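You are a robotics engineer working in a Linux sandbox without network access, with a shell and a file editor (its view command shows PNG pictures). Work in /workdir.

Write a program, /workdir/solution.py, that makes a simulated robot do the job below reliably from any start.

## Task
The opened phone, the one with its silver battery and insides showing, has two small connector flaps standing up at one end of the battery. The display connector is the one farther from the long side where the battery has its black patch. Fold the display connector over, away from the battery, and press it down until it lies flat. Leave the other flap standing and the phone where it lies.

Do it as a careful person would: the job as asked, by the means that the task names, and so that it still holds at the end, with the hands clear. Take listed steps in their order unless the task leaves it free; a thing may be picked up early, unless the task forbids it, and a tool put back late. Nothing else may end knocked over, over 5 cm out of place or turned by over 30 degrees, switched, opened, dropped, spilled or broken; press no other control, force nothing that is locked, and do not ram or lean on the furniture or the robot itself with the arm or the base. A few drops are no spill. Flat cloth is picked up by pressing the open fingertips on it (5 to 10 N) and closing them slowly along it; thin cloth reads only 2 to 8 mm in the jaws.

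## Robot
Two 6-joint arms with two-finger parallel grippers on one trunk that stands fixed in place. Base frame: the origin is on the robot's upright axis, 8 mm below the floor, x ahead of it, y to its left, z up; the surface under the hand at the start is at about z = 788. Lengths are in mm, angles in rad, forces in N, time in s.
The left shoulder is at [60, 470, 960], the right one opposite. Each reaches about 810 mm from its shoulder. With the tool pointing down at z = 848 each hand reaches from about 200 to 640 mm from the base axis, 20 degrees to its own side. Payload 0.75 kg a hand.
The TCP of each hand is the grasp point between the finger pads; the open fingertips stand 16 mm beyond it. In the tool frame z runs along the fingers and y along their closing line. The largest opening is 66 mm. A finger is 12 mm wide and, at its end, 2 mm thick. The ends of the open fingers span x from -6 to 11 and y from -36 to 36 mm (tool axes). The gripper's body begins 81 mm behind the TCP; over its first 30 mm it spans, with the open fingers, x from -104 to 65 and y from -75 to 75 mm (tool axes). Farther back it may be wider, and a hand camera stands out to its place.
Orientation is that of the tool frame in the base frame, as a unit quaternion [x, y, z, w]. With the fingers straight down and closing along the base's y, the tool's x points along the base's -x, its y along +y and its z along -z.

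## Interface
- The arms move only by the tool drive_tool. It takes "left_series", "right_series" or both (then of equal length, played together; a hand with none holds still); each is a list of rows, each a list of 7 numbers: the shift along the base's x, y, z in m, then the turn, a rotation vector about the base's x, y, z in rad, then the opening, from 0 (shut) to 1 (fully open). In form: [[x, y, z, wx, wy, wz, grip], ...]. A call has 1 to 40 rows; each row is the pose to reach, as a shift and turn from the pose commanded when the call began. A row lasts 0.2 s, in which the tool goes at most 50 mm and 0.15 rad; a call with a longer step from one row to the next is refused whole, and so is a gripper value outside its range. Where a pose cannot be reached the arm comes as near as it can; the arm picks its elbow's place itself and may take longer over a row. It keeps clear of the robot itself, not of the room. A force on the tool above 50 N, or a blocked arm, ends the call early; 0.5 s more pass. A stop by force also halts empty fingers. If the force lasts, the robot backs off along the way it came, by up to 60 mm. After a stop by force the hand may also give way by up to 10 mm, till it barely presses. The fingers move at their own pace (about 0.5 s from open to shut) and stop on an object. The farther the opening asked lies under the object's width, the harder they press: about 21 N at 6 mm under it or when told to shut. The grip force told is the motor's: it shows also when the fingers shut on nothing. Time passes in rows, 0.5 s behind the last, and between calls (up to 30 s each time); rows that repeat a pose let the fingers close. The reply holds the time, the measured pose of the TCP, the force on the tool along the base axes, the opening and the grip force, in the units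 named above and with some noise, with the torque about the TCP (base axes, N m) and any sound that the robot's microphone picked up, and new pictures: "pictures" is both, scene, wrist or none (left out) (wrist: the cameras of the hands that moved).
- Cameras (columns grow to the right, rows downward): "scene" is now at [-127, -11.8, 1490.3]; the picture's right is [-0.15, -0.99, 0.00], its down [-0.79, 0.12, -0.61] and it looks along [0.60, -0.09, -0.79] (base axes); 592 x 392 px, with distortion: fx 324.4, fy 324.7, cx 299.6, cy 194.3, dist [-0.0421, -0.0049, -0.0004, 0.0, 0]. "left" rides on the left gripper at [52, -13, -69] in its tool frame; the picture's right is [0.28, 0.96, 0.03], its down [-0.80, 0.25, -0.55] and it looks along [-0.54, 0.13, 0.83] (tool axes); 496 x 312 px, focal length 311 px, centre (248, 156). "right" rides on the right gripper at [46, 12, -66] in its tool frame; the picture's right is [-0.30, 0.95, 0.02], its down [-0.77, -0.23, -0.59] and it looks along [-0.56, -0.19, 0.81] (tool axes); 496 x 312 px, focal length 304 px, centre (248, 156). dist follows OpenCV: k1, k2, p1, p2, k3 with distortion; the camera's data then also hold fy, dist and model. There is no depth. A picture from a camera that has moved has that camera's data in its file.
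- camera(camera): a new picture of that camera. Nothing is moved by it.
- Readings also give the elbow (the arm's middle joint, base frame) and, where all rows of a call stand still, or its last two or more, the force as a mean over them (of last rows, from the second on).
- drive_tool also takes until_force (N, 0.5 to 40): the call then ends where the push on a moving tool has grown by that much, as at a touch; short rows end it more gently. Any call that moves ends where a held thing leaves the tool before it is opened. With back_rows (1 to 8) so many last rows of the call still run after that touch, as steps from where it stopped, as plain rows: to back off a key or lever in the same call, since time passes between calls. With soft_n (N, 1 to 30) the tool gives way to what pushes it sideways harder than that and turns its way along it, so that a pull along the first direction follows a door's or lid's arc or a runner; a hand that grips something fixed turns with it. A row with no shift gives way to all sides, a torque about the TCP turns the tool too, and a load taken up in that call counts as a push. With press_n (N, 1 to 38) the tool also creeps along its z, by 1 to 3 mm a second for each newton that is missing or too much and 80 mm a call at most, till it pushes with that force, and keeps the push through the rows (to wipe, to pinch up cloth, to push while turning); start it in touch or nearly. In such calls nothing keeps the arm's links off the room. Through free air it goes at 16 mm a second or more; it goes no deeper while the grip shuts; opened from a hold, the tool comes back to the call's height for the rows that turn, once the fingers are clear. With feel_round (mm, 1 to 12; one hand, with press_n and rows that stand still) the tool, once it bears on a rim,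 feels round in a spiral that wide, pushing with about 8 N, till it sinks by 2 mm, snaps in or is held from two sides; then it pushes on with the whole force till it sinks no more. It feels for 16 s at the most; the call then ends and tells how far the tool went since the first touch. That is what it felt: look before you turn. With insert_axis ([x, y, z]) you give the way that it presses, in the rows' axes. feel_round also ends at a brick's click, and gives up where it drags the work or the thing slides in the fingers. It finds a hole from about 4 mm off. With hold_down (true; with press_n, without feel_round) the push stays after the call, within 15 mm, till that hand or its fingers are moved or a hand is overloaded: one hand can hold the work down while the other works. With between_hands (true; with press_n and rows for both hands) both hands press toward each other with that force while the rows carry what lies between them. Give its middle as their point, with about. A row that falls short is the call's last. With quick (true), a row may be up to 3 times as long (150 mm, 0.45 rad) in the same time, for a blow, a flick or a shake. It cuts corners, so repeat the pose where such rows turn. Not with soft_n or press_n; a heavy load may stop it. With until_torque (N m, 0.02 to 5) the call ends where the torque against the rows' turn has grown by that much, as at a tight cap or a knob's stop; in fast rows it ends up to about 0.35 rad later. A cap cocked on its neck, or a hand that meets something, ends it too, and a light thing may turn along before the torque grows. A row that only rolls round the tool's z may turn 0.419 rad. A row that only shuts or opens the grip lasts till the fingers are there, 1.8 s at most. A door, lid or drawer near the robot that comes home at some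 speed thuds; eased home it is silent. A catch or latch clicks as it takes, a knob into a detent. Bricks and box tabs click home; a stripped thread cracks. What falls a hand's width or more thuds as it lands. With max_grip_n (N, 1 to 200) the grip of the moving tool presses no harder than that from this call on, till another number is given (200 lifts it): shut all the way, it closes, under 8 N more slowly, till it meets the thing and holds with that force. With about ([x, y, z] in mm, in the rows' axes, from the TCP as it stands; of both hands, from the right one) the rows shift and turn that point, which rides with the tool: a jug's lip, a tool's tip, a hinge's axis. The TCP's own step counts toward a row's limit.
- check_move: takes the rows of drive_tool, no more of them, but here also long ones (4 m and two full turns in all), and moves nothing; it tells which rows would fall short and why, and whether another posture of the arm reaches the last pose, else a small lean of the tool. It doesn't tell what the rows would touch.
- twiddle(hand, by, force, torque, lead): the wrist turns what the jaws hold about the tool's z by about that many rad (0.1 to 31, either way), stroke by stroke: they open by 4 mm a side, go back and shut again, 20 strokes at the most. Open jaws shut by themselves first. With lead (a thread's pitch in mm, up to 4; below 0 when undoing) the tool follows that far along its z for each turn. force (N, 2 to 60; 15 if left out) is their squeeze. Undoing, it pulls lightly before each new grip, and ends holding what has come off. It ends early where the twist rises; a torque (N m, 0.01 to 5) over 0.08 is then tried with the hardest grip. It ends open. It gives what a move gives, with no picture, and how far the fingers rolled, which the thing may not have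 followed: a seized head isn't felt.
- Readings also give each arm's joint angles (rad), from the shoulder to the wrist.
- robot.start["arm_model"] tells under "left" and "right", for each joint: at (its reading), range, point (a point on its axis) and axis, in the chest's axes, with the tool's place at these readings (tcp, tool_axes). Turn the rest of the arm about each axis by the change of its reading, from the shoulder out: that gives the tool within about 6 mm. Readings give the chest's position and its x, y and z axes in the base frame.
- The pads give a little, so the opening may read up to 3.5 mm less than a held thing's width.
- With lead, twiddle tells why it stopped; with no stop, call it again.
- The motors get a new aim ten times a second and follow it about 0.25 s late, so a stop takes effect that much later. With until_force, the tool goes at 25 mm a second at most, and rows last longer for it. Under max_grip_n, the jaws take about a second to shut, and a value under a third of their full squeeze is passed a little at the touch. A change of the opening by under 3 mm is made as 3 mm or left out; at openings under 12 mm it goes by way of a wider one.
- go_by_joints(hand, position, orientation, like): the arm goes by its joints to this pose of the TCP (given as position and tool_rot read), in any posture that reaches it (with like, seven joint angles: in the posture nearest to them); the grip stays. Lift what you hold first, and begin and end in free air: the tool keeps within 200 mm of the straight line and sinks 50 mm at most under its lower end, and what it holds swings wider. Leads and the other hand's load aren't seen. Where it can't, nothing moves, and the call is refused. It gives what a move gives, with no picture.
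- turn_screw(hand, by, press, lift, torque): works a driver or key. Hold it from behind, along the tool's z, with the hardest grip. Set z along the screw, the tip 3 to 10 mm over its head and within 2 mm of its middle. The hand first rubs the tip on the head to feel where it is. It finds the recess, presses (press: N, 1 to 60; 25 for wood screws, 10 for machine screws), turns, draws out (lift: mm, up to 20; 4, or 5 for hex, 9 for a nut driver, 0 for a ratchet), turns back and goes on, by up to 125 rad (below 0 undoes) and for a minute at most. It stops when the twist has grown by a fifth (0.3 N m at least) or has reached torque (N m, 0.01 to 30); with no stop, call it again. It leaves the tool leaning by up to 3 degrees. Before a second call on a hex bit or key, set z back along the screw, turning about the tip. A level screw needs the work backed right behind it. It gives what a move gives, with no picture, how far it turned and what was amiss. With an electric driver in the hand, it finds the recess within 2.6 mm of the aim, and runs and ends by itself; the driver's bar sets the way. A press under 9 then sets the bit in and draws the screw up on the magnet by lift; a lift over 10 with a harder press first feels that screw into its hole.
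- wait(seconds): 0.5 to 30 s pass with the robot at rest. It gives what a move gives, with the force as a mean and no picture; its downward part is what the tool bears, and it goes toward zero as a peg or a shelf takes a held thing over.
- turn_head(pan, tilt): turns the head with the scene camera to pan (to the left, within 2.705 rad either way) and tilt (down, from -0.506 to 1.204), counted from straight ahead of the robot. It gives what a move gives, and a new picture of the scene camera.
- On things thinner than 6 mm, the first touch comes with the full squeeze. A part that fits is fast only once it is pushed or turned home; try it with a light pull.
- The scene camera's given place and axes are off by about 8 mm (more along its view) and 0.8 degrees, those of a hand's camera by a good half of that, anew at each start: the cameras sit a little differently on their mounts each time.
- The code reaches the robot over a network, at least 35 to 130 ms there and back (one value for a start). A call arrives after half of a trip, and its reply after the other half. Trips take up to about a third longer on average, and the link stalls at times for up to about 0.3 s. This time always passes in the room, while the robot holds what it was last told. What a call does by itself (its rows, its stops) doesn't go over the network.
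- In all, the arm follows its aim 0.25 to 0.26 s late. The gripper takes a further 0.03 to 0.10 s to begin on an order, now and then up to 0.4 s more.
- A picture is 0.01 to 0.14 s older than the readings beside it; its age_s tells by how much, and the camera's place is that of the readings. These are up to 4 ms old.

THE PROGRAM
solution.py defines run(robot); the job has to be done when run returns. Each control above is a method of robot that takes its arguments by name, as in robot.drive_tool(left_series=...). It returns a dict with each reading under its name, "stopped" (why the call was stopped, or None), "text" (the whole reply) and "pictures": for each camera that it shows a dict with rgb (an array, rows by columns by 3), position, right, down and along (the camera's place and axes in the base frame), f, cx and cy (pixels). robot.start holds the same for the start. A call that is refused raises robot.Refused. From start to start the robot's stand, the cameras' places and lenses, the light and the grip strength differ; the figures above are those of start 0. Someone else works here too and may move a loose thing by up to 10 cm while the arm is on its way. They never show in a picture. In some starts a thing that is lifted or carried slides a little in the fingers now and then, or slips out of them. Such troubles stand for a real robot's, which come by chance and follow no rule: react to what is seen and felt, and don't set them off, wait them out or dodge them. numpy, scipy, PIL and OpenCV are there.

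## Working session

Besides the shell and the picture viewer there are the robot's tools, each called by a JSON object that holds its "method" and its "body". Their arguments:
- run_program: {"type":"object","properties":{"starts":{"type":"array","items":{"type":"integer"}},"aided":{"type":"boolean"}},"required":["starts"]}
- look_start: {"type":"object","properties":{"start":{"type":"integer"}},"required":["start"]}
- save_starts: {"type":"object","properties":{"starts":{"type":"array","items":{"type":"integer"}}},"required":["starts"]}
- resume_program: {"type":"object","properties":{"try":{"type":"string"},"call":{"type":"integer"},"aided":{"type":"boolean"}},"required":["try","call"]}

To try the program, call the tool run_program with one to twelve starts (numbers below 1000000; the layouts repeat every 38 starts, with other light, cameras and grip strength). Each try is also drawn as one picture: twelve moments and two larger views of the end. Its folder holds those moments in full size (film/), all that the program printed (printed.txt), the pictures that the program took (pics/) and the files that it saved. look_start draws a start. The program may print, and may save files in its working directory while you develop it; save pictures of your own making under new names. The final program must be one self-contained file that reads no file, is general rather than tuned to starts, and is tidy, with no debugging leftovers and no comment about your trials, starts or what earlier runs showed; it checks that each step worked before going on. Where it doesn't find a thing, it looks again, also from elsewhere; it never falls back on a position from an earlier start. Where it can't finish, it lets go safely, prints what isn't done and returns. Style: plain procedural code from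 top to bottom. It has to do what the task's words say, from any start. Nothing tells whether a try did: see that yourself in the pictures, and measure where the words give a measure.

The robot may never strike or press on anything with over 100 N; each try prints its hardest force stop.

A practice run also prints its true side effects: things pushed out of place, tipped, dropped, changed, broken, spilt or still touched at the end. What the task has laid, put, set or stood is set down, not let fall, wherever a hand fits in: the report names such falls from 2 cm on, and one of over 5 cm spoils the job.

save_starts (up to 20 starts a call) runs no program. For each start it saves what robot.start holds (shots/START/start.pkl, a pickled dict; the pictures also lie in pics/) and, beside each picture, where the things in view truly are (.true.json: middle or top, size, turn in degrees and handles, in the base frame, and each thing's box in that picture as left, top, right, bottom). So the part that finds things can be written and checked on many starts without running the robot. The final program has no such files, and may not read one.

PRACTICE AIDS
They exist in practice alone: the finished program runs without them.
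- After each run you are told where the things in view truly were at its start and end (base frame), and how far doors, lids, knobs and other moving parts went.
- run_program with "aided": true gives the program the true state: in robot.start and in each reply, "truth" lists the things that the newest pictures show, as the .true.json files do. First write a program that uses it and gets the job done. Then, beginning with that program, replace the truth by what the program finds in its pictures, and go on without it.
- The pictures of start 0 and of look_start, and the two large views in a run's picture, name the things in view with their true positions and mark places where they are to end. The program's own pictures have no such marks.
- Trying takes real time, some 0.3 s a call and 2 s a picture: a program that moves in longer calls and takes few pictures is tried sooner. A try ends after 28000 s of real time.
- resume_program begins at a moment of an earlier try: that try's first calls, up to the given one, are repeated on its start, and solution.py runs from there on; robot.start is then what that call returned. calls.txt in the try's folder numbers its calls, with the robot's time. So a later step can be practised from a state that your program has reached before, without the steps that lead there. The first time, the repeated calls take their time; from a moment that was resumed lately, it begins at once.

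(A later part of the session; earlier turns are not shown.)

{"method": "run_program", "body": {"starts": [5023,5024,5031,5032,5033,5035]}}

```text
start 5023: the program ran to its end; ended at 49 s after 20 calls; force stops 0; side effects: none; picture: runs/016_start5023/film.png
truly, at the start (base frame, mm): display connector middle [395.0, 17.0, 793.0], turned to 46.7 degrees (shut 0.0, open 100.0); taped camera module middle [379.0, 195.0, 900.0], turned 2.0 degrees; lens sticker strip middle [427.0, 200.0, 864.0], turned 2.0 degrees; green display box middle [479.0, 267.0, 895.0], turned -87.0 degrees; carded battery middle [460.0, 323.0, 945.0], turned -34.0 degrees; green display box middle [479.0, 267.0, 854.0], turned -87.0 degrees; pry card middle [379.0, 97.0, 784.0], turned -8.0 degrees; green display box middle [479.0, 268.0, 813.0], turned -88.0 degrees; screen protector pack middle [494.0, 160.0, 794.0], turned -87.0 degrees; display box middle [468.0, 274.0, 787.0], turned -88.0 degrees; main board middle [403.0, 42.0, 788.0], turned -88.0 degrees; phone battery middle [403.0, -27.0, 789.0], turned -90.0 degrees; phone volume key middle [365.0, 38.0, 788.0], slid to -0.0 (shut 0.0, open 1.0); steel tweezers middle [445.0, -171.0, 788.0], turned 19.0 degrees; wooden-handled pry stick middle [522.0, 116.0, 788.0], turned 0.0 degrees; grey precision screwdriver middle [410.0, -219.0, 792.0], turned -169.0 degrees
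truly, at the end (base frame, mm): display connector middle [395.0, 20.0, 789.0], turned to -0.0 degrees (shut 0.0, open 100.0); taped camera module middle [379.0, 195.0, 900.0], turned 2.0 degrees; lens sticker strip middle [427.0, 200.0, 864.0], turned 2.0 degrees; phone power key middle [365.0, 12.0, 788.0], slid to -0.0 (shut 0.0, open 1.0); phone battery middle [403.0, -27.0, 789.0], turned -90.0 degrees; opened phone middle [403.0, -6.0, 787.0], turned -90.0 degrees; phone volume key middle [365.0, 38.0, 788.0], slid to -0.0 (shut 0.0, open 1.0); main board middle [403.0, 43.0, 788.0], turned -88.0 degrees; green display box middle [479.0, 267.0, 895.0], turned -87.0 degrees; carded battery middle [460.0, 323.0, 945.0], turned -34.0 degrees; pry card middle [379.0, 97.0, 784.0], turned -8.0 degrees; board cover middle [498.0, 9.0, 786.0], turned -89.0 degrees; green display box middle [479.0, 267.0, 854.0], turned -87.0 degrees; phone back cover middle [504.0, -37.0, 785.0], turned -89.0 degrees; sim tray middle [503.0, -49.0, 786.0], turned -73.0 degrees; silicone repair mat middle [486.0, -71.0, 783.0], turned -88.0 degrees
truly, parts that move: display connector turns from 0 (shut) to 100 (open) degrees: 46.7 at the start, -0 to 46.7 on the way, -0 at the end; phone volume key slides from 0 (shut) to 1 (open) mm: -0 at the start, -0 to -0 on the way, -0 at the end; battery connector turns from 0 (shut) to 100 (open) degrees: 96 at the start, 96 to 96 on the way, 96 at the end; phone power key slides from 0 (shut) to 1 (open) mm: -0 at the start, -0 to -0 on the way, -0 at the end
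The display connector is seen at 0 degrees, with a click heard.
Done: the display connector is folded over and pressed flat.

start 5024: the program ran to its end; ended at 47 s after 20 calls; force stops 0; side effects: none; picture: runs/016_start5024/film.png
truly, at the start (base frame, mm): display connector middle [394.0, -13.0, 795.0], turned to 69.8 degrees (shut 0.0, open 100.0); taped camera module middle [390.0, 167.0, 901.0], turned -2.0 degrees; blue sticker middle [342.0, 172.0, 870.0], turned -2.0 degrees; lens sticker strip middle [438.0, 169.0, 865.0], turned -2.0 degrees; steel tweezers middle [432.0, -202.0, 788.0], turned 15.0 degrees; grey precision screwdriver middle [394.0, -248.0, 792.0], turned -172.0 degrees; steel tweezers leg middle [433.0, -208.0, 788.0], turned to -0.0 degrees (shut 0.0, open 5.0); grey screwdriver swivel cap middle [448.0, -240.0, 793.0], turned to 0.0 degrees (shut 0.0, open 360.0); pink precision screwdriver middle [419.0, -267.0, 791.0], turned 178.0 degrees; metal spudger middle [442.0, -259.0, 785.0], turned -173.0 degrees; rubber band middle [467.0, -230.0, 785.0]; cleaning toothbrush middle [411.0, -292.0, 793.0], turned -3.0 degrees; pink screwdriver swivel cap middle [477.0, -269.0, 792.0], turned to 0.1 degrees (shut 0.0, open 360.0); green display box middle [494.0, 233.0, 891.0], turned -91.0 degrees; phone battery middle [400.0, -56.0, 789.0], turned -94.0 degrees; soldering iron middle [320.0, -376.0, 855.0], turned -175.0 degrees
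truly, at the end (base frame, mm): display connector middle [395.0, -7.0, 789.0], turned to -0.0 degrees (shut 0.0, open 100.0); taped camera module middle [390.0, 167.0, 901.0], turned -2.0 degrees; phone power key middle [365.0, -13.0, 788.0], slid to -0.0 (shut 0.0, open 1.0); phone battery middle [400.0, -54.0, 789.0], turned -94.0 degrees; opened phone middle [402.0, -33.0, 787.0], turned -94.0 degrees; phone volume key middle [367.0, 14.0, 788.0], slid to -0.0 (shut 0.0, open 1.0); main board middle [405.0, 16.0, 788.0], turned -92.0 degrees; blue sticker middle [342.0, 172.0, 870.0], turned -2.0 degrees; pry card middle [384.0, 70.0, 784.0], turned -12.0 degrees; board cover middle [497.0, -26.0, 787.0], turned -93.0 degrees; phone back cover middle [500.0, -72.0, 786.0], turned -93.0 degrees; lens sticker strip middle [438.0, 169.0, 865.0], turned -2.0 degrees; sim tray middle [497.0, -83.0, 787.0], turned -77.0 degrees; silicone repair mat middle [480.0, -105.0, 784.0], turned -92.0 degrees; wooden-handled pry stick middle [527.0, 80.0, 788.0], turned -4.0 degrees; phone middle frame middle [538.0, -106.0, 798.0], turned -93.0 degrees
truly, parts that move: display connector turns from 0 (shut) to 100 (open) degrees: 69.8 at the start, -0 to 69.8 on the way, -0 at the end; steel tweezers leg turns from 0 (shut) to 5 (open) degrees: -0 at the start, -0 to -0 on the way, -0 at the end; grey screwdriver swivel cap turns from 0 (shut) to 360 (open) degrees: 0 at the start, 0 to 0 on the way, 0 at the end; pink screwdriver swivel cap turns from 0 (shut) to 360 (open) degrees: 0.1 at the start, 0.1 to 0.1 on the way, 0.1 at the end; battery connector turns from 0 (shut) to 100 (open) degrees: 96 at the start, 96 to 96 on the way, 96 at the end; phone power key slides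 from 0 (shut) to 1 (open) mm: -0 at the start, -0 to -0 on the way, -0 at the end; phone volume key slides from 0 (shut) to 1 (open) mm: -0 at the start, -0 to -0 on the way, -0 at the end
The display connector is seen at 1 degrees, with a click heard.
Done: the display connector is folded over and pressed flat.

start 5031: the program ran to its end; ended at 42 s after 17 calls; force stops 0; side effects: none; picture: runs/016_start5031/film.png
truly, at the start (base frame, mm): blue sticker middle [417.0, 151.0, 878.0], turned -6.0 degrees; taped camera module middle [464.0, 143.0, 909.0], turned -6.0 degrees; lens sticker strip middle [512.0, 142.0, 873.0], turned -6.0 degrees; phone power key middle [426.0, -37.0, 796.0], slid to -0.0 (shut 0.0, open 1.0); phone battery middle [458.0, -80.0, 797.0], turned -98.0 degrees; pry card middle [451.0, 46.0, 793.0], turned -16.0 degrees; opened phone middle [461.0, -60.0, 795.0], turned -98.0 degrees; phone volume key middle [429.0, -11.0, 796.0], slid to -0.0 (shut 0.0, open 1.0); steel tweezers middle [481.0, -228.0, 796.0], turned 11.0 degrees; green display box middle [573.0, 201.0, 904.0], turned -95.0 degrees; grey precision screwdriver middle [440.0, -271.0, 800.0], turned -176.0 degrees; main board middle [468.0, -11.0, 796.0], turned -96.0 degrees; steel tweezers leg middle [481.0, -234.0, 796.0], turned to -0.0 degrees (shut 0.0, open 5.0); soldering iron middle [356.0, -394.0, 863.0], turned -179.0 degrees; carded battery middle [568.0, 278.0, 954.0], turned -58.0 degrees; green display box middle [573.0, 202.0, 863.0], turned -95.0 degrees
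truly, at the end (base frame, mm): display connector middle [456.0, -33.0, 797.0], turned to -0.0 degrees (shut 0.0, open 100.0); phone power key middle [426.0, -37.0, 796.0], slid to -0.0 (shut 0.0, open 1.0); phone volume key middle [429.0, -11.0, 796.0], slid to -0.0 (shut 0.0, open 1.0); phone battery middle [458.0, -80.0, 797.0], turned -98.0 degrees; opened phone middle [461.0, -60.0, 795.0], turned -98.0 degrees; main board middle [467.0, -11.0, 796.0], turned -96.0 degrees; blue sticker middle [417.0, 151.0, 878.0], turned -6.0 degrees; taped camera module middle [464.0, 143.0, 909.0], turned -6.0 degrees; pry card middle [451.0, 46.0, 793.0], turned -16.0 degrees; board cover middle [557.0, -57.0, 795.0], turned -97.0 degrees; phone back cover middle [557.0, -103.0, 794.0], turned -97.0 degrees; sim tray middle [554.0, -115.0, 795.0], turned -81.0 degrees; silicone repair mat middle [535.0, -135.0, 792.0], turned -96.0 degrees; lens sticker strip middle [512.0, 142.0, 873.0], turned -6.0 degrees; wooden-handled pry stick middle [595.0, 46.0, 797.0], turned -8.0 degrees; phone middle frame middle [593.0, -140.0, 806.0], turned -97.0 degrees
truly, parts that move: phone power key slides from 0 (shut) to 1 (open) mm: -0 at the start, -0 to -0 on the way, -0 at the end; phone volume key slides from 0 (shut) to 1 (open) mm: -0 at the start, -0 to -0 on the way, -0 at the end; steel tweezers leg turns from 0 (shut) to 5 (open) degrees: -0 at the start, -0 to -0 on the way, -0 at the end; display connector turns from 0 (shut) to 100 (open) degrees: 75.1 at the start, -0 to 75.1 on the way, -0 at the end; battery connector turns from 0 (shut) to 100 (open) degrees: 96 at the start, 96 to 96 on the way, 96 at the end
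The display connector is seen at 0 degrees, with a click heard.
Done: the display connector is folded over and pressed flat.

start 5032: the program ran to its end; ended at 48 s after 19 calls; force stops 0; side effects: iron cord is still touched; picture: runs/016_start5032/film.png
truly, at the start (base frame, mm): display connector middle [395.0, 7.0, 791.0], turned to 59.5 degrees (shut 0.0, open 100.0); taped camera module middle [394.0, 186.0, 897.0], turned -3.0 degrees; lens sticker strip middle [443.0, 187.0, 861.0], turned -3.0 degrees; carded battery middle [479.0, 319.0, 942.0], turned -120.0 degrees; green display box middle [500.0, 250.0, 890.0], turned -92.0 degrees; green display box middle [500.0, 251.0, 850.0], turned -92.0 degrees; green display box middle [501.0, 251.0, 810.0], turned -93.0 degrees; pry card middle [386.0, 89.0, 781.0], turned -13.0 degrees; display box middle [490.0, 258.0, 784.0], turned -93.0 degrees; screen protector pack middle [506.0, 142.0, 791.0], turned -91.0 degrees; phone volume key middle [367.0, 31.0, 785.0], slid to -0.0 (shut 0.0, open 1.0); main board middle [405.0, 32.0, 785.0], turned -93.0 degrees; wooden-handled pry stick middle [530.0, 96.0, 785.0], turned -5.0 degrees; phone power key middle [365.0, 5.0, 785.0], slid to -0.0 (shut 0.0, open 1.0); flux pen middle [544.0, 96.0, 792.0], turned -4.0 degrees; battery connector middle [425.0, 1.0, 792.0], turned to 96.0 degrees (shut 0.0, open 100.0)
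truly, at the end (base frame, mm): display connector middle [395.0, 10.0, 786.0], turned to -0.0 degrees (shut 0.0, open 100.0); taped camera module middle [394.0, 186.0, 897.0], turned -3.0 degrees; battery connector middle [425.0, 1.0, 792.0], turned to 96.0 degrees (shut 0.0, open 100.0); lens sticker strip middle [443.0, 187.0, 861.0], turned -3.0 degrees; phone power key middle [365.0, 5.0, 785.0], slid to -0.0 (shut 0.0, open 1.0); phone volume key middle [367.0, 31.0, 785.0], slid to -0.0 (shut 0.0, open 1.0); phone battery middle [400.0, -37.0, 786.0], turned -95.0 degrees; opened phone middle [401.0, -17.0, 783.0], turned -95.0 degrees; main board middle [405.0, 32.0, 785.0], turned -93.0 degrees; carded battery middle [479.0, 319.0, 942.0], turned -120.0 degrees; green display box middle [500.0, 250.0, 890.0], turned -92.0 degrees; pry card middle [386.0, 89.0, 781.0], turned -13.0 degrees; board cover middle [497.0, -9.0, 783.0], turned -94.0 degrees; phone back cover middle [499.0, -55.0, 782.0], turned -94.0 degrees; green display box middle [500.0, 251.0, 850.0], turned -92.0 degrees; sim tray middle [497.0, -67.0, 783.0], turned -78.0 degrees
truly, parts that move: display connector turns from 0 (shut) to 100 (open) degrees: 59.5 at the start, -0 to 59.5 on the way, -0 at the end; phone volume key slides from 0 (shut) to 1 (open) mm: -0 at the start, -0 to -0 on the way, -0 at the end; phone power key slides from 0 (shut) to 1 (open) mm: -0 at the start, -0 to -0 on the way, -0 at the end; battery connector turns from 0 (shut) to 100 (open) degrees: 96 at the start, 96 to 96 on the way, 96 at the end; steel tweezers leg turns from 0 (shut) to 5 (open) degrees: -0 at the start, -0 to -0 on the way, -0 at the end
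The display connector is seen at 1 degrees, with a click heard.
Done: the display connector is folded over and pressed flat.

start 5033: the program ran to its end; ended at 45 s after 18 calls; force stops 0; side effects: none; picture: runs/016_start5033/film.png
truly, at the start (base frame, mm): taped camera module middle [401.0, 200.0, 909.0], turned 7.0 degrees; blue sticker middle [353.0, 198.0, 878.0], turned 7.0 degrees; lens sticker strip middle [448.0, 209.0, 872.0], turned 7.0 degrees; green display box middle [495.0, 280.0, 905.0], turned -83.0 degrees; soldering iron middle [409.0, -348.0, 863.0], turned -166.0 degrees; carded battery middle [470.0, 347.0, 953.0], turned -23.0 degrees; grey precision screwdriver middle [464.0, -210.0, 800.0], turned -164.0 degrees; steel tweezers middle [495.0, -159.0, 796.0], turned 23.0 degrees; pry card middle [409.0, 102.0, 792.0], turned -3.0 degrees; phone battery middle [442.0, -20.0, 797.0], turned -85.0 degrees; steel tweezers leg middle [497.0, -165.0, 796.0], turned to -0.0 degrees (shut 0.0, open 5.0); green display box middle [495.0, 281.0, 863.0], turned -83.0 degrees; phone power key middle [401.0, 16.0, 796.0], slid to -0.0 (shut 0.0, open 1.0); phone volume key middle [399.0, 42.0, 796.0], slid to -0.0 (shut 0.0, open 1.0); opened phone middle [441.0, 1.0, 795.0], turned -85.0 degrees; pink precision screwdriver middle [492.0, -226.0, 799.0], turned -174.0 degrees
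truly, at the end (base frame, mm): display connector middle [430.0, 26.0, 797.0], turned to -0.0 degrees (shut 0.0, open 100.0); battery connector middle [461.0, 22.0, 803.0], turned to 96.0 degrees (shut 0.0, open 100.0); phone power key middle [401.0, 16.0, 796.0], slid to -0.0 (shut 0.0, open 1.0); phone battery middle [442.0, -20.0, 797.0], turned -85.0 degrees; opened phone middle [441.0, 1.0, 795.0], turned -85.0 degrees; phone volume key middle [399.0, 42.0, 796.0], slid to -0.0 (shut 0.0, open 1.0); main board middle [437.0, 50.0, 796.0], turned -83.0 degrees; taped camera module middle [401.0, 200.0, 909.0], turned 7.0 degrees; pry card middle [409.0, 102.0, 792.0], turned -3.0 degrees; blue sticker middle [353.0, 198.0, 878.0], turned 7.0 degrees; board cover middle [534.0, 24.0, 795.0], turned -84.0 degrees; phone back cover middle [543.0, -21.0, 793.0], turned -85.0 degrees; sim tray middle [543.0, -33.0, 795.0], turned -68.0 degrees; silicone repair mat middle [528.0, -57.0, 791.0], turned -83.0 degrees; lens sticker strip middle [448.0, 209.0, 872.0], turned 7.0 degrees; wooden-handled pry stick middle [550.0, 132.0, 797.0], turned 4.0 degrees
truly, parts that move: steel tweezers leg turns from 0 (shut) to 5 (open) degrees: -0 at the start, -0 to -0 on the way, -0 at the end; phone power key slides from 0 (shut) to 1 (open) mm: -0 at the start, -0 to -0 on the way, -0 at the end; phone volume key slides from 0 (shut) to 1 (open) mm: -0 at the start, -0 to -0 on the way, -0 at the end; display connector turns from 0 (shut) to 100 (open) degrees: 81.8 at the start, -0 to 81.8 on the way, -0 at the end; battery connector turns from 0 (shut) to 100 (open) degrees: 96 at the start, 96 to 96 on the way, 96 at the end
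The display connector is seen at 1 degrees, with a click heard.
Done: the display connector is folded over and pressed flat.

start 5035: the program ran to its end; ended at 46 s after 19 calls; force stops 0; side effects: none; picture: runs/016_start5035/film.png
truly, at the start (base frame, mm): display connector middle [422.0, 29.0, 786.0], turned to 67.4 degrees (shut 0.0, open 100.0); taped camera module middle [406.0, 208.0, 892.0], turned 2.0 degrees; lens sticker strip middle [454.0, 213.0, 856.0], turned 2.0 degrees; green display box middle [506.0, 281.0, 886.0], turned -87.0 degrees; carded battery middle [478.0, 344.0, 937.0], turned -50.0 degrees; green display box middle [506.0, 281.0, 846.0], turned -88.0 degrees; green display box middle [506.0, 282.0, 805.0], turned -88.0 degrees; screen protector pack middle [521.0, 173.0, 786.0], turned -87.0 degrees; pry card middle [406.0, 111.0, 776.0], turned -8.0 degrees; grey precision screwdriver middle [437.0, -205.0, 784.0], turned -169.0 degrees; display box middle [495.0, 288.0, 779.0], turned -88.0 degrees; steel tweezers middle [471.0, -157.0, 780.0], turned 18.0 degrees; soldering iron middle [370.0, -338.0, 846.0], turned -171.0 degrees; steel tweezers leg middle [473.0, -163.0, 780.0], turned to -0.0 degrees (shut 0.0, open 5.0); wooden-handled pry stick middle [549.0, 129.0, 781.0], turned 0.0 degrees; pink precision screwdriver middle [463.0, -223.0, 783.0], turned -178.0 degrees
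truly, at the end (base frame, mm): display connector middle [421.0, 33.0, 781.0], turned to -0.0 degrees (shut 0.0, open 100.0); taped camera module middle [406.0, 208.0, 892.0], turned 2.0 degrees; lens sticker strip middle [454.0, 213.0, 856.0], turned 2.0 degrees; green display box middle [506.0, 281.0, 886.0], turned -87.0 degrees; battery connector middle [451.0, 27.0, 787.0], turned to 96.0 degrees (shut 0.0, open 100.0); phone power key middle [392.0, 25.0, 780.0], slid to -0.0 (shut 0.0, open 1.0); phone battery middle [430.0, -14.0, 781.0], turned -90.0 degrees; opened phone middle [430.0, 7.0, 778.0], turned -90.0 degrees; main board middle [430.0, 56.0, 780.0], turned -88.0 degrees; carded battery middle [478.0, 344.0, 937.0], turned -50.0 degrees; green display box middle [506.0, 281.0, 846.0], turned -88.0 degrees; pry card middle [406.0, 111.0, 776.0], turned -8.0 degrees; board cover middle [525.0, 23.0, 778.0], turned -89.0 degrees; phone back cover middle [530.0, -24.0, 777.0], turned -90.0 degrees; sim tray middle [529.0, -35.0, 778.0], turned -73.0 degrees; silicone repair mat middle [513.0, -58.0, 775.0], turned -88.0 degrees
truly, parts that move: display connector turns from 0 (shut) to 100 (open) degrees: 67.4 at the start, -0 to 67.4 on the way, -0 at the end; steel tweezers leg turns from 0 (shut) to 5 (open) degrees: -0 at the start, -0 to -0 on the way, -0 at the end; phone power key slides from 0 (shut) to 1 (open) mm: -0 at the start, -0 to -0 on the way, -0 at the end; battery connector turns from 0 (shut) to 100 (open) degrees: 96 at the start, 96 to 96 on the way, 96 at the end; phone volume key slides from 0 (shut) to 1 (open) mm: -0 at the start, -0 to -0 on the way, -0 at the end
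The display connector is seen at 0 degrees, with a click heard.
Done: the display connector is folded over and pressed flat.
```

View /workdir/runs/016_start5032/film.png

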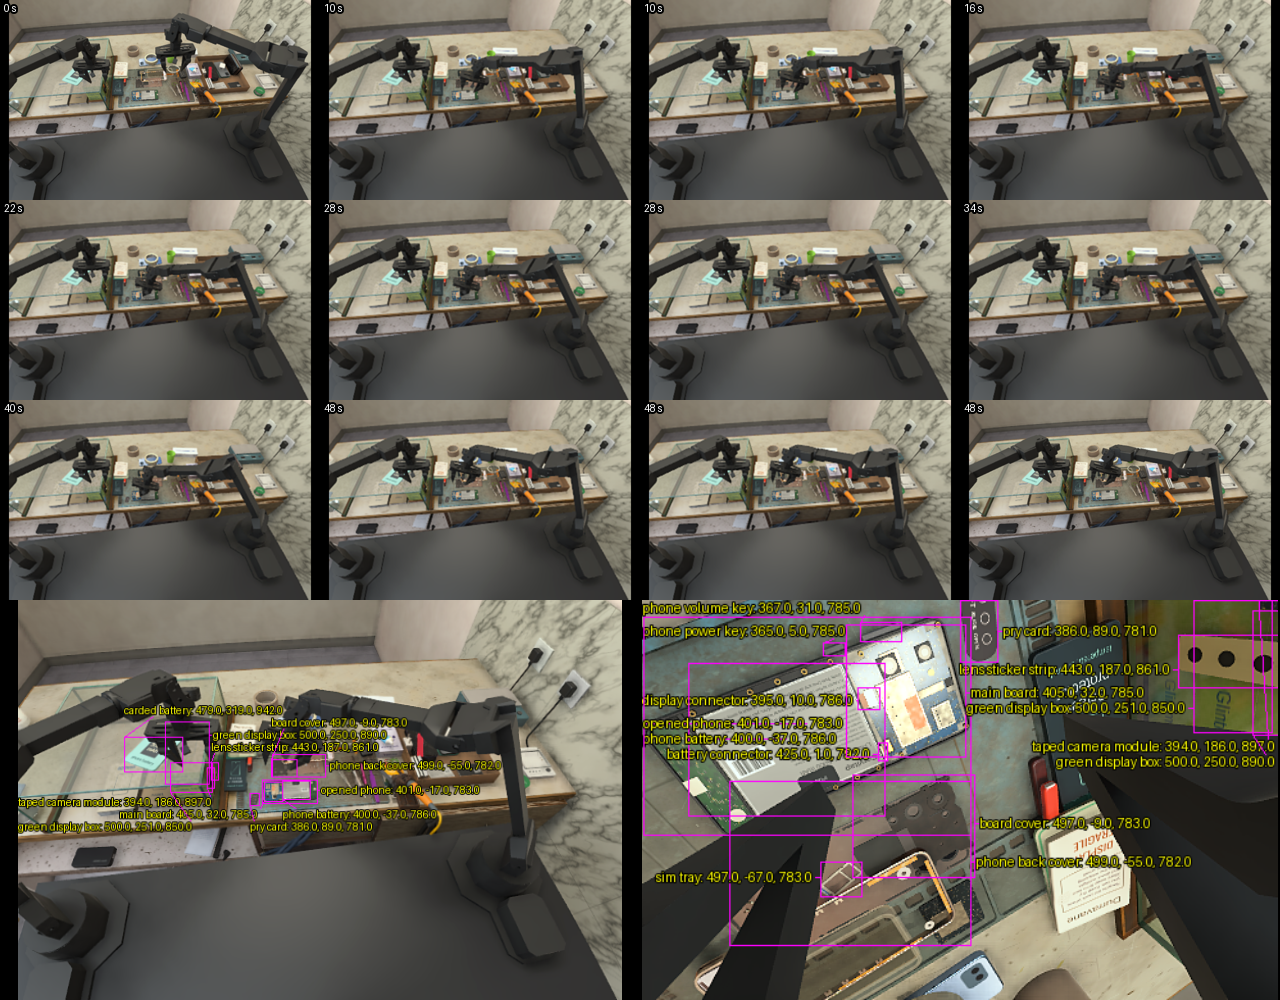

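```bash
cd /workdir && cp solution.py final_v1.py; ls runs/016_start5032 runs/016_start5032/film | head -30; python - <<'E'
import json,glob
for k in (16,1004):
  for f in glob.glob(f'shots/{k}/pics/*.true.json'):
    j=json.load(open(f));j=j if isinstance(j,list) else j.get('things',j)
    for t in j:
        if 'iron' in t['name']: print(k,f[-16:-10],t)
E
```

```text
runs/016_start5032:
calls.txt
film
film.png
pics
printed.txt
solution.py

runs/016_start5032/film:
00_0s.png
01_10s.png
02_10s.png
03_16s.png
04_22s.png
05_28s.png
06_28s.png
07_34s.png
08_40s.png
09_48s.png
10_48s.png
11_48s.png
1004 _scene {'name': 'soldering iron', 'centre': [313.0, -355.0, 851.0], 'size': [233.0, 24.0, 24.0], 'yaw': -176.0, 'tilt': 25, 'foot_top_z': [795.0, 908.0], 'box': [505, 312, 557, 396]}
1004 _right {'name': 'soldering iron', 'centre': [313.0, -355.0, 851.0], 'size': [233.0, 24.0, 24.0], 'yaw': -176.0, 'tilt': 25, 'foot_top_z': [795.0, 908.0], 'box': [0, 61, 67, 138]}
1004 0_left {'name': 'soldering iron', 'centre': [313.0, -355.0, 851.0], 'size': [233.0, 24.0, 24.0], 'yaw': -176.0, 'tilt': 25, 'foot_top_z': [795.0, 908.0]}
```

```bash
cd /workdir && printf 'def run(robot):\n    robot.wait(seconds=24)\n    robot.wait(seconds=24)\n' > solution.py; python - <<'E'
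import cv2,numpy as np
a=[cv2.imread('runs/016_start5032/film/'+n) for n in ('00_0s.png','05_28s.png','11_48s.png')];h,w=a[0].shape[:2]
cv2.imwrite('v/a.png',np.hstack([cv2.resize(i[int(.2*h):int(.75*h),int(.58*w):int(.95*w)],(440,430),interpolation=cv2.INTER_CUBIC) for i in a]))
E
```

```text
(no output)
```

{"method": "run_program", "body": {"starts": [5032], "aided": true}}

```text
start 5032: the program ran to its end; ended at 49 s after 2 calls; force stops 0; side effects: none; picture: runs/017_start5032/film.png
truly, at the start (base frame, mm): display connector middle [395.0, 7.0, 791.0], turned to 59.5 degrees (shut 0.0, open 100.0); taped camera module middle [394.0, 186.0, 897.0], turned -3.0 degrees; lens sticker strip middle [443.0, 187.0, 861.0], turned -3.0 degrees; carded battery middle [479.0, 319.0, 942.0], turned -120.0 degrees; green display box middle [500.0, 250.0, 890.0], turned -92.0 degrees; green display box middle [500.0, 251.0, 850.0], turned -92.0 degrees; green display box middle [501.0, 251.0, 810.0], turned -93.0 degrees; pry card middle [386.0, 89.0, 781.0], turned -13.0 degrees; display box middle [490.0, 258.0, 784.0], turned -93.0 degrees; screen protector pack middle [506.0, 142.0, 791.0], turned -91.0 degrees; phone volume key middle [367.0, 31.0, 785.0], slid to -0.0 (shut 0.0, open 1.0); main board middle [405.0, 32.0, 785.0], turned -93.0 degrees; wooden-handled pry stick middle [530.0, 96.0, 785.0], turned -5.0 degrees; phone power key middle [365.0, 5.0, 785.0], slid to -0.0 (shut 0.0, open 1.0); flux pen middle [544.0, 96.0, 792.0], turned -4.0 degrees; battery connector middle [425.0, 1.0, 792.0], turned to 96.0 degrees (shut 0.0, open 100.0)
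truly, at the end (base frame, mm): display connector middle [395.0, 7.0, 791.0], turned to 59.5 degrees (shut 0.0, open 100.0); taped camera module middle [394.0, 186.0, 897.0], turned -3.0 degrees; lens sticker strip middle [443.0, 187.0, 861.0], turned -3.0 degrees; carded battery middle [479.0, 319.0, 942.0], turned -120.0 degrees; green display box middle [500.0, 250.0, 890.0], turned -92.0 degrees; green display box middle [500.0, 251.0, 850.0], turned -92.0 degrees; green display box middle [501.0, 251.0, 810.0], turned -93.0 degrees; pry card middle [386.0, 89.0, 781.0], turned -13.0 degrees; display box middle [490.0, 258.0, 784.0], turned -93.0 degrees; screen protector pack middle [506.0, 142.0, 791.0], turned -91.0 degrees; phone volume key middle [367.0, 31.0, 785.0], slid to -0.0 (shut 0.0, open 1.0); main board middle [405.0, 32.0, 785.0], turned -93.0 degrees; wooden-handled pry stick middle [530.0, 96.0, 785.0], turned -5.0 degrees; phone power key middle [365.0, 5.0, 785.0], slid to -0.0 (shut 0.0, open 1.0); flux pen middle [544.0, 96.0, 792.0], turned -4.0 degrees; battery connector middle [425.0, 1.0, 792.0], turned to 96.0 degrees (shut 0.0, open 100.0)
truly, parts that move: display connector turns from 0 (shut) to 100 (open) degrees: 59.5 at the start, 59.5 to 59.5 on the way, 59.5 at the end; phone volume key slides from 0 (shut) to 1 (open) mm: -0 at the start, -0 to -0 on the way, -0 at the end; phone power key slides from 0 (shut) to 1 (open) mm: -0 at the start, -0 to -0 on the way, -0 at the end; battery connector turns from 0 (shut) to 100 (open) degrees: 96 at the start, 96 to 96 on the way, 96 at the end
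```

View /workdir/v/a.png

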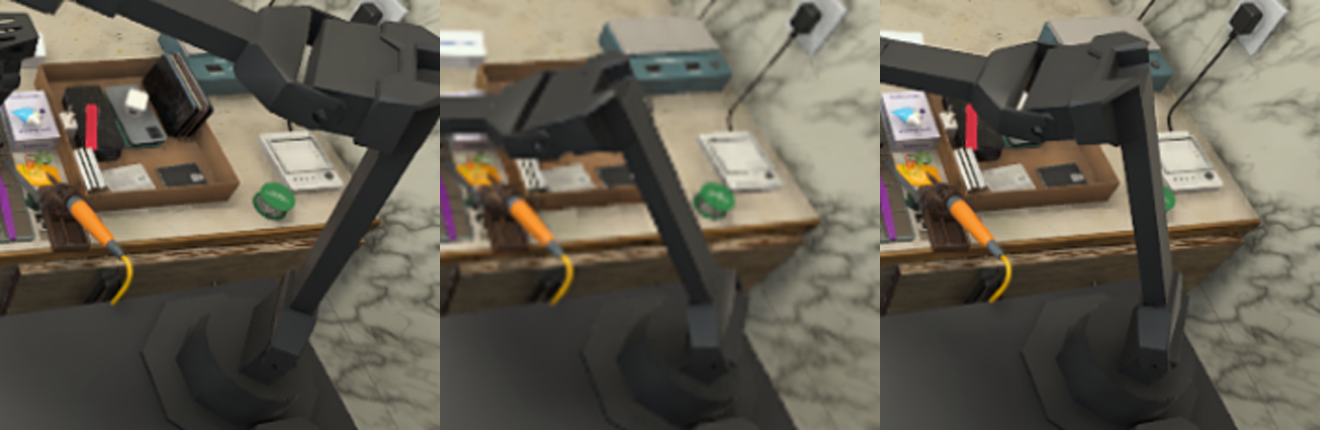

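```bash
cd /workdir && cp final_v1.py solution.py
```

```text
(no output)
```

```bash
cd /workdir && ls && ls runs | tail -30 && cat core.py main2.py | diff - final_v1.py && echo same && cat main2.py
```

```text
ang.py
ba.log
ba.pkl
ba.py
cal.py
chk.py
core.py
devwrap.py
exp1.py
exp2.py
exp3.py
final_v1.py
fing.py
fp.py
full.py
kin.py
lag.py
lh.py
main1.py
main2.py
mont.py
o.prof
pics
prog.py
reach.py
rect.py
runs
sc.py
shots
show.py
solution.py
st.py
start0
summ.py
t1.py
t2.py
t3.py
t4.py
t5.py
t6.py
v
views.pkl
vis.py
008_start25
008_start27
008_start37
009_start0
010_start0
010_start10
010_start25
011_start40
011_start42
011_start43
011_start44
011_start47
011_start49
011_start50
011_start52
012_start2
012_start4
012_start5
012_start6
013_start2
013_start4
013_start5
013_start6
016_start5023
016_start5024
016_start5031
016_start5032
016_start5033
016_start5035
017_start5032
same

def goal_pose(phone, tip):
    """The pose that the tool should read for the fingers' end to be at this point of the phone frame."""
    rotation = phone["axes"] @ phone["lean"]
    return pose(rotation, apply(phone["place"], tip) - rotation @ TIP)


def reachable(arm, goal, bend):
    """True if the pose leaves the elbow bent by this much and every joint clear of its stops."""
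    joints = joints_for(arm, goal)
    low, high = np.array(arm["model"]["range"]).T
    margin = np.minimum(0.12, (high - low) / 2) - 1e-6
    return joints[3] > bend and np.all((joints > low + margin) & (joints < high - margin))


def choose_lean(arm, phone):
    """Lean the tool as little as the arm's reach allows, with the fingers' end along the hinge."""
    choices = [(lean, side, roll) for lean in range(-38, 39, 4) for side in (0, -7, 7, -14, 14) for roll in (0, 180)]
    camera_near = 0 if phone["place"][0, 0] > -0.3 else 180
    for lean, side, roll in sorted(choices, key=lambda c: abs(c[0] - 23) + 2 * abs(c[1]) + abs(c[2] - camera_near)):
        phone["lean"] = turn("zxy", (roll, lean, side)) @ turn("y", 180)
        if reachable(arm, goal_pose(phone, PRESS_AT), 0.8) and reachable(arm, goal_pose(phone, CHECK_AT), 0.7):
            return True
    return False


def play(robot, arm, postures, grip):
    """Lead the arm's aim through these joint angles and take a picture there; true if the arm went freely."""
    aims = [forward(arm, joints)[0] for joints in postures]
    rows = [[*(aim[:3, 3] - arm["aim"][:3, 3]) / 1000, *turn_between(arm["aim"], aim), grip] for aim in aims]
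    reply = robot.drive_tool(right_series=np.array(rows + rows[-1:]).tolist(), pictures="wrist")
    arm.update(reply=reply, aim=aims[-1], clicked=arm["clicked"] or "click" in str(reply.get("heard")))
    if reply["stopped"] or "out of reach" in reply["text"]:
        arm.update(aim=tool_pose(reply), slack=0 * FRICTION)
        return False
    return True


def move(robot, arm, goal, grip, pace):
    """Go from the read pose to the goal at pace mm a row, first taking up each joint's friction."""
    here = tool_pose(arm["reply"])
    change = joints_for(arm, goal) - joints_for(arm, here)
    slack = np.where(abs(change) > 0.0015, np.sign(change) * FRICTION, arm["slack"])
    aim = joints_for(arm, arm["aim"]) + slack - arm["slack"]
    count = min(38, int(max(np.linalg.norm(goal[:3, 3] - here[:3, 3]) / pace, abs(change).max() / 0.06)) + 1)
    arm["slack"] = slack
    return play(robot, arm, np.linspace(aim, aim + change, count + 1), grip)


# ---------------------------------------------------------------- the steps of the job

def expected_view(arm, phone):
    """The phone's pose in the hand camera's frame, by the last sight of it and the arm's way since."""
    here = tool_pose(arm["reply"])
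    rotation = phone["axes"].T @ here[:3, :3]
    tip = apply(np.linalg.inv(phone["place"]) @ here, TIP)
    return arm["mount"] @ np.linalg.inv(pose(rotation, tip - rotation @ TIP))


def track(arm, phone, guesses=((0, 0, 0),)):
    """Measure in the newest picture where the fingers' end is on the phone; false if the phone isn't there."""
    picture, here = arm["reply"]["pictures"]["right"], tool_pose(arm["reply"])
    clear = clear_of_fingers(picture, arm["mount"], arm["reply"]["right_finger_gap"], 4)
    score, view = 0, None
    for about_x, about_y, farther in guesses:
        guess = expected_view(arm, phone) @ pose(turn("xy", (about_x, about_y)), (0, 0, 0))
        guess[:3, 3] *= 1 + farther
        score, view = max((score, view), fit_phone(picture, clear, guess), key=lambda fit: fit[0])
        if score > GOOD_MATCH:
            break
    if score < max(0.3, 0.7 * phone["score"]):
        return False
    tool = np.linalg.inv(view) @ arm["mount"]
    axes = here[:3, :3] @ tool[:3, :3].T
    if axes[2, 2] < np.cos(np.radians(14)):
        return False
    # The tool's read tilt is off by some degrees, but its read shifts are true: the phone lies level.
    level = turn("z", np.degrees(np.arctan2(axes[1, 0] - axes[0, 1], axes[0, 0] + axes[1, 1])))
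    tip = apply(tool, TIP)
    phone.update(axes=axes, place=pose(level, apply(here, TIP) - level @ tip), tip=tip, view=view, score=score)
    return True


def find_from_head(robot, picture):
    """Where the scene camera sees the phone, turning the head if need be; None if it doesn't."""
    for pan in (None, 0, -0.45, 0.45):
        if pan is not None:
            picture = robot.turn_head(pan=pan, tilt=0.85)["pictures"]["scene"]
        score, place = search_phone(picture, np.ones(picture["rgb"].shape[:2]), (500, 0), 480)
        if score > GOOD_MATCH:
            return place
    return None


def find_from_hand(robot, arm, phone):
    """Look at the phone from above and from nearer, and measure the camera's seat by the open fingers."""
    for tip, pace in ((FAR_LOOK, 25), (NEAR_LOOK, 15)):
        move(robot, arm, goal_pose(phone, tip), 1, pace)
        if arm["reply"]["stopped"]:
            return "the arm was held up"
        picture = arm["reply"]["pictures"]["right"]
        arm["open_pictures"].append(picture)
        share, arm["mount"] = fit_mount(arm["open_pictures"], arm["given_mount"])
        if tip == FAR_LOOK or not track(arm, phone):
            clear = clear_of_fingers(picture, arm["mount"], arm["reply"]["right_finger_gap"], 4)
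            middle = apply(phone["place"], PHONE_MIDDLE)
            _, place = search_phone(picture, clear, middle, 240, (0.86, 0.93, 1, 1.07, 1.15))
            phone.update(place=place, axes=place[:3, :3])
            if not track(arm, phone, GUESSES):
                return "the hand camera did not find the phone"
        if not choose_lean(arm, phone):
            return "the connector is out of reach"
    return None if share > 0.7 else "the hand camera did not find the fingertips"


def fold(robot, arm, phone):
    """Lower the shut fingers behind the flap and push it over, on a way along which no joint has to turn back."""
    for tip, pace, tolerance in FOLD_PATH:
        if not move(robot, arm, goal_pose(phone, tip), 0, pace):
            return "the arm was held up"
        if not track(arm, phone):
            return "the phone went out of sight"
        if np.any(abs(phone["tip"] - tip) > tolerance):
            return "the fingers did not keep to their way"
        phone["lean"] = phone["axes"].T @ tool_pose(arm["reply"])[:3, :3]   # keep the lean that it has now
    return None


def press(robot, arm, phone):
    """Press on the plate, harder step by step until it clicks, keeping the fingers' end on its middle."""
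    relaxed = joints_for(arm, arm["aim"])
    resting = arm["reply"]["right_contact_force"][2]
    for _ in range(24):
        here = tool_pose(arm["reply"])
        drift = phone["tip"] - PRESS_AT
        force = arm["reply"]["right_contact_force"][2] - resting
        if arm["clicked"] or force > MOST_PRESS or abs(drift[0]) > 5 or abs(drift[1]) > 3.5 or drift[2] < -2:
            break
        joints = joints_for(arm, here)
        down = np.array([0, 0, -PRESS_STEP])
        push = forward(arm, joints)[1].T @ np.r_[down, np.cross(here[:3, :3] @ TIP, down)] / STIFFNESS
        back = pose(np.eye(3), phone["place"][:3, :3] @ (drift * [-0.6, -0.6, 0])) @ here
        change = push + joints_for(arm, back) - joints
        aim = joints_for(arm, arm["aim"])
        if not play(robot, arm, np.linspace(aim, aim + change, 4)[1:], 0):
            return "the arm was held up"
        if not track(arm, phone):
            break
    play(robot, arm, np.linspace(joints_for(arm, arm["aim"]), relaxed, 5), 0)
    return None


def rise(robot, arm, phone, height):
    """Lift the fingers' end to this height over the phone, drawing in toward the shoulder if the reach is short."""
    here = tool_pose(arm["reply"])
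    lift = max(0, height - apply(np.linalg.inv(phone["place"]) @ here, TIP)[2])
    inward = (apply(arm["chest"], arm["model"]["point"][1]) - here[:3, 3]) * [1, 1, 0]
    for share in (0, 0.02, 0.05, 0.1):
        goal = pose(np.eye(3), share * inward + [0, 0, lift]) @ here
        if reachable(arm, goal, 0.6):
            break
    move(robot, arm, goal, int(arm["reply"]["right_finger_gap"] > 30), max(4, lift / 8))


def check(robot, arm, phone):
    """Look at both flaps between the open fingers."""
    move(robot, arm, goal_pose(phone, CHECK_AT), 1, 4)
    if not track(arm, phone, GUESSES):
        return "the connector could not be seen after the press"
    picture = arm["reply"]["pictures"]["right"]
    angle = flap_angle(picture, phone["view"])
    print(f"The display connector is seen at {angle} degrees, with {'a' if arm['clicked'] else 'no'} click heard.")
    if not other_flap_stands(picture, phone["view"]):
        print("Not as asked: the other flap does not seem to stand.")
    if angle > (6 if arm["clicked"] else 3):
        arm["clicked"] = False
        return "the display connector does not lie flat"
    return None


def attempt(robot, arm, scene):
    """One go at the whole job: None if it worked, else what went wrong. The hand ends clear of the phone."""
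    place = find_from_head(robot, scene)
    if place is None:
        return "the opened phone was not found"
    phone = {"place": place, "axes": place[:3, :3], "score": GOOD_MATCH}
    if not choose_lean(arm, phone):
        return "the connector is out of reach"
    trouble = find_from_hand(robot, arm, phone)
    if not trouble:
        trouble = fold(robot, arm, phone) or press(robot, arm, phone)
        rise(robot, arm, phone, 28)
    trouble = trouble or check(robot, arm, phone)
    rise(robot, arm, phone, 130)
    return trouble


def run(robot):
    start = robot.start
    home = tool_pose(start)
    chest = pose(np.array(start["chest axes"]).T, start["chest position"])
    mount = np.linalg.inv(camera_pose(start["pictures"]["right"])) @ home
    arm = {"model": start["arm_model"]["right"], "chest": chest, "reply": start, "aim": home, "slack": 0 * FRICTION,
           "given_mount": mount, "mount": mount, "open_pictures": [start["pictures"]["right"]], "clicked": False}
    scene = start["pictures"]["scene"]
    try:
        for _ in range(ATTEMPTS):
            trouble = attempt(robot, arm, scene)
            if not trouble:
                print("Done: the display connector is folded over and pressed flat.")
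                return
            print(f"Backing off: {trouble}.")
            move(robot, arm, pose(home[:3, :3], ASIDE), 1, 25)
            scene = robot.camera(camera="scene")["pictures"]["scene"]
    except robot.Refused as refusal:
        trouble = f"a move was refused ({refusal})"
        robot.drive_tool(right_series=[[0, 0, 0.015 * k, 0, 0, 0, 0] for k in range(1, 8)])
    print(f"Not done: the display connector is not known to be pressed flat, as {trouble}.")
```

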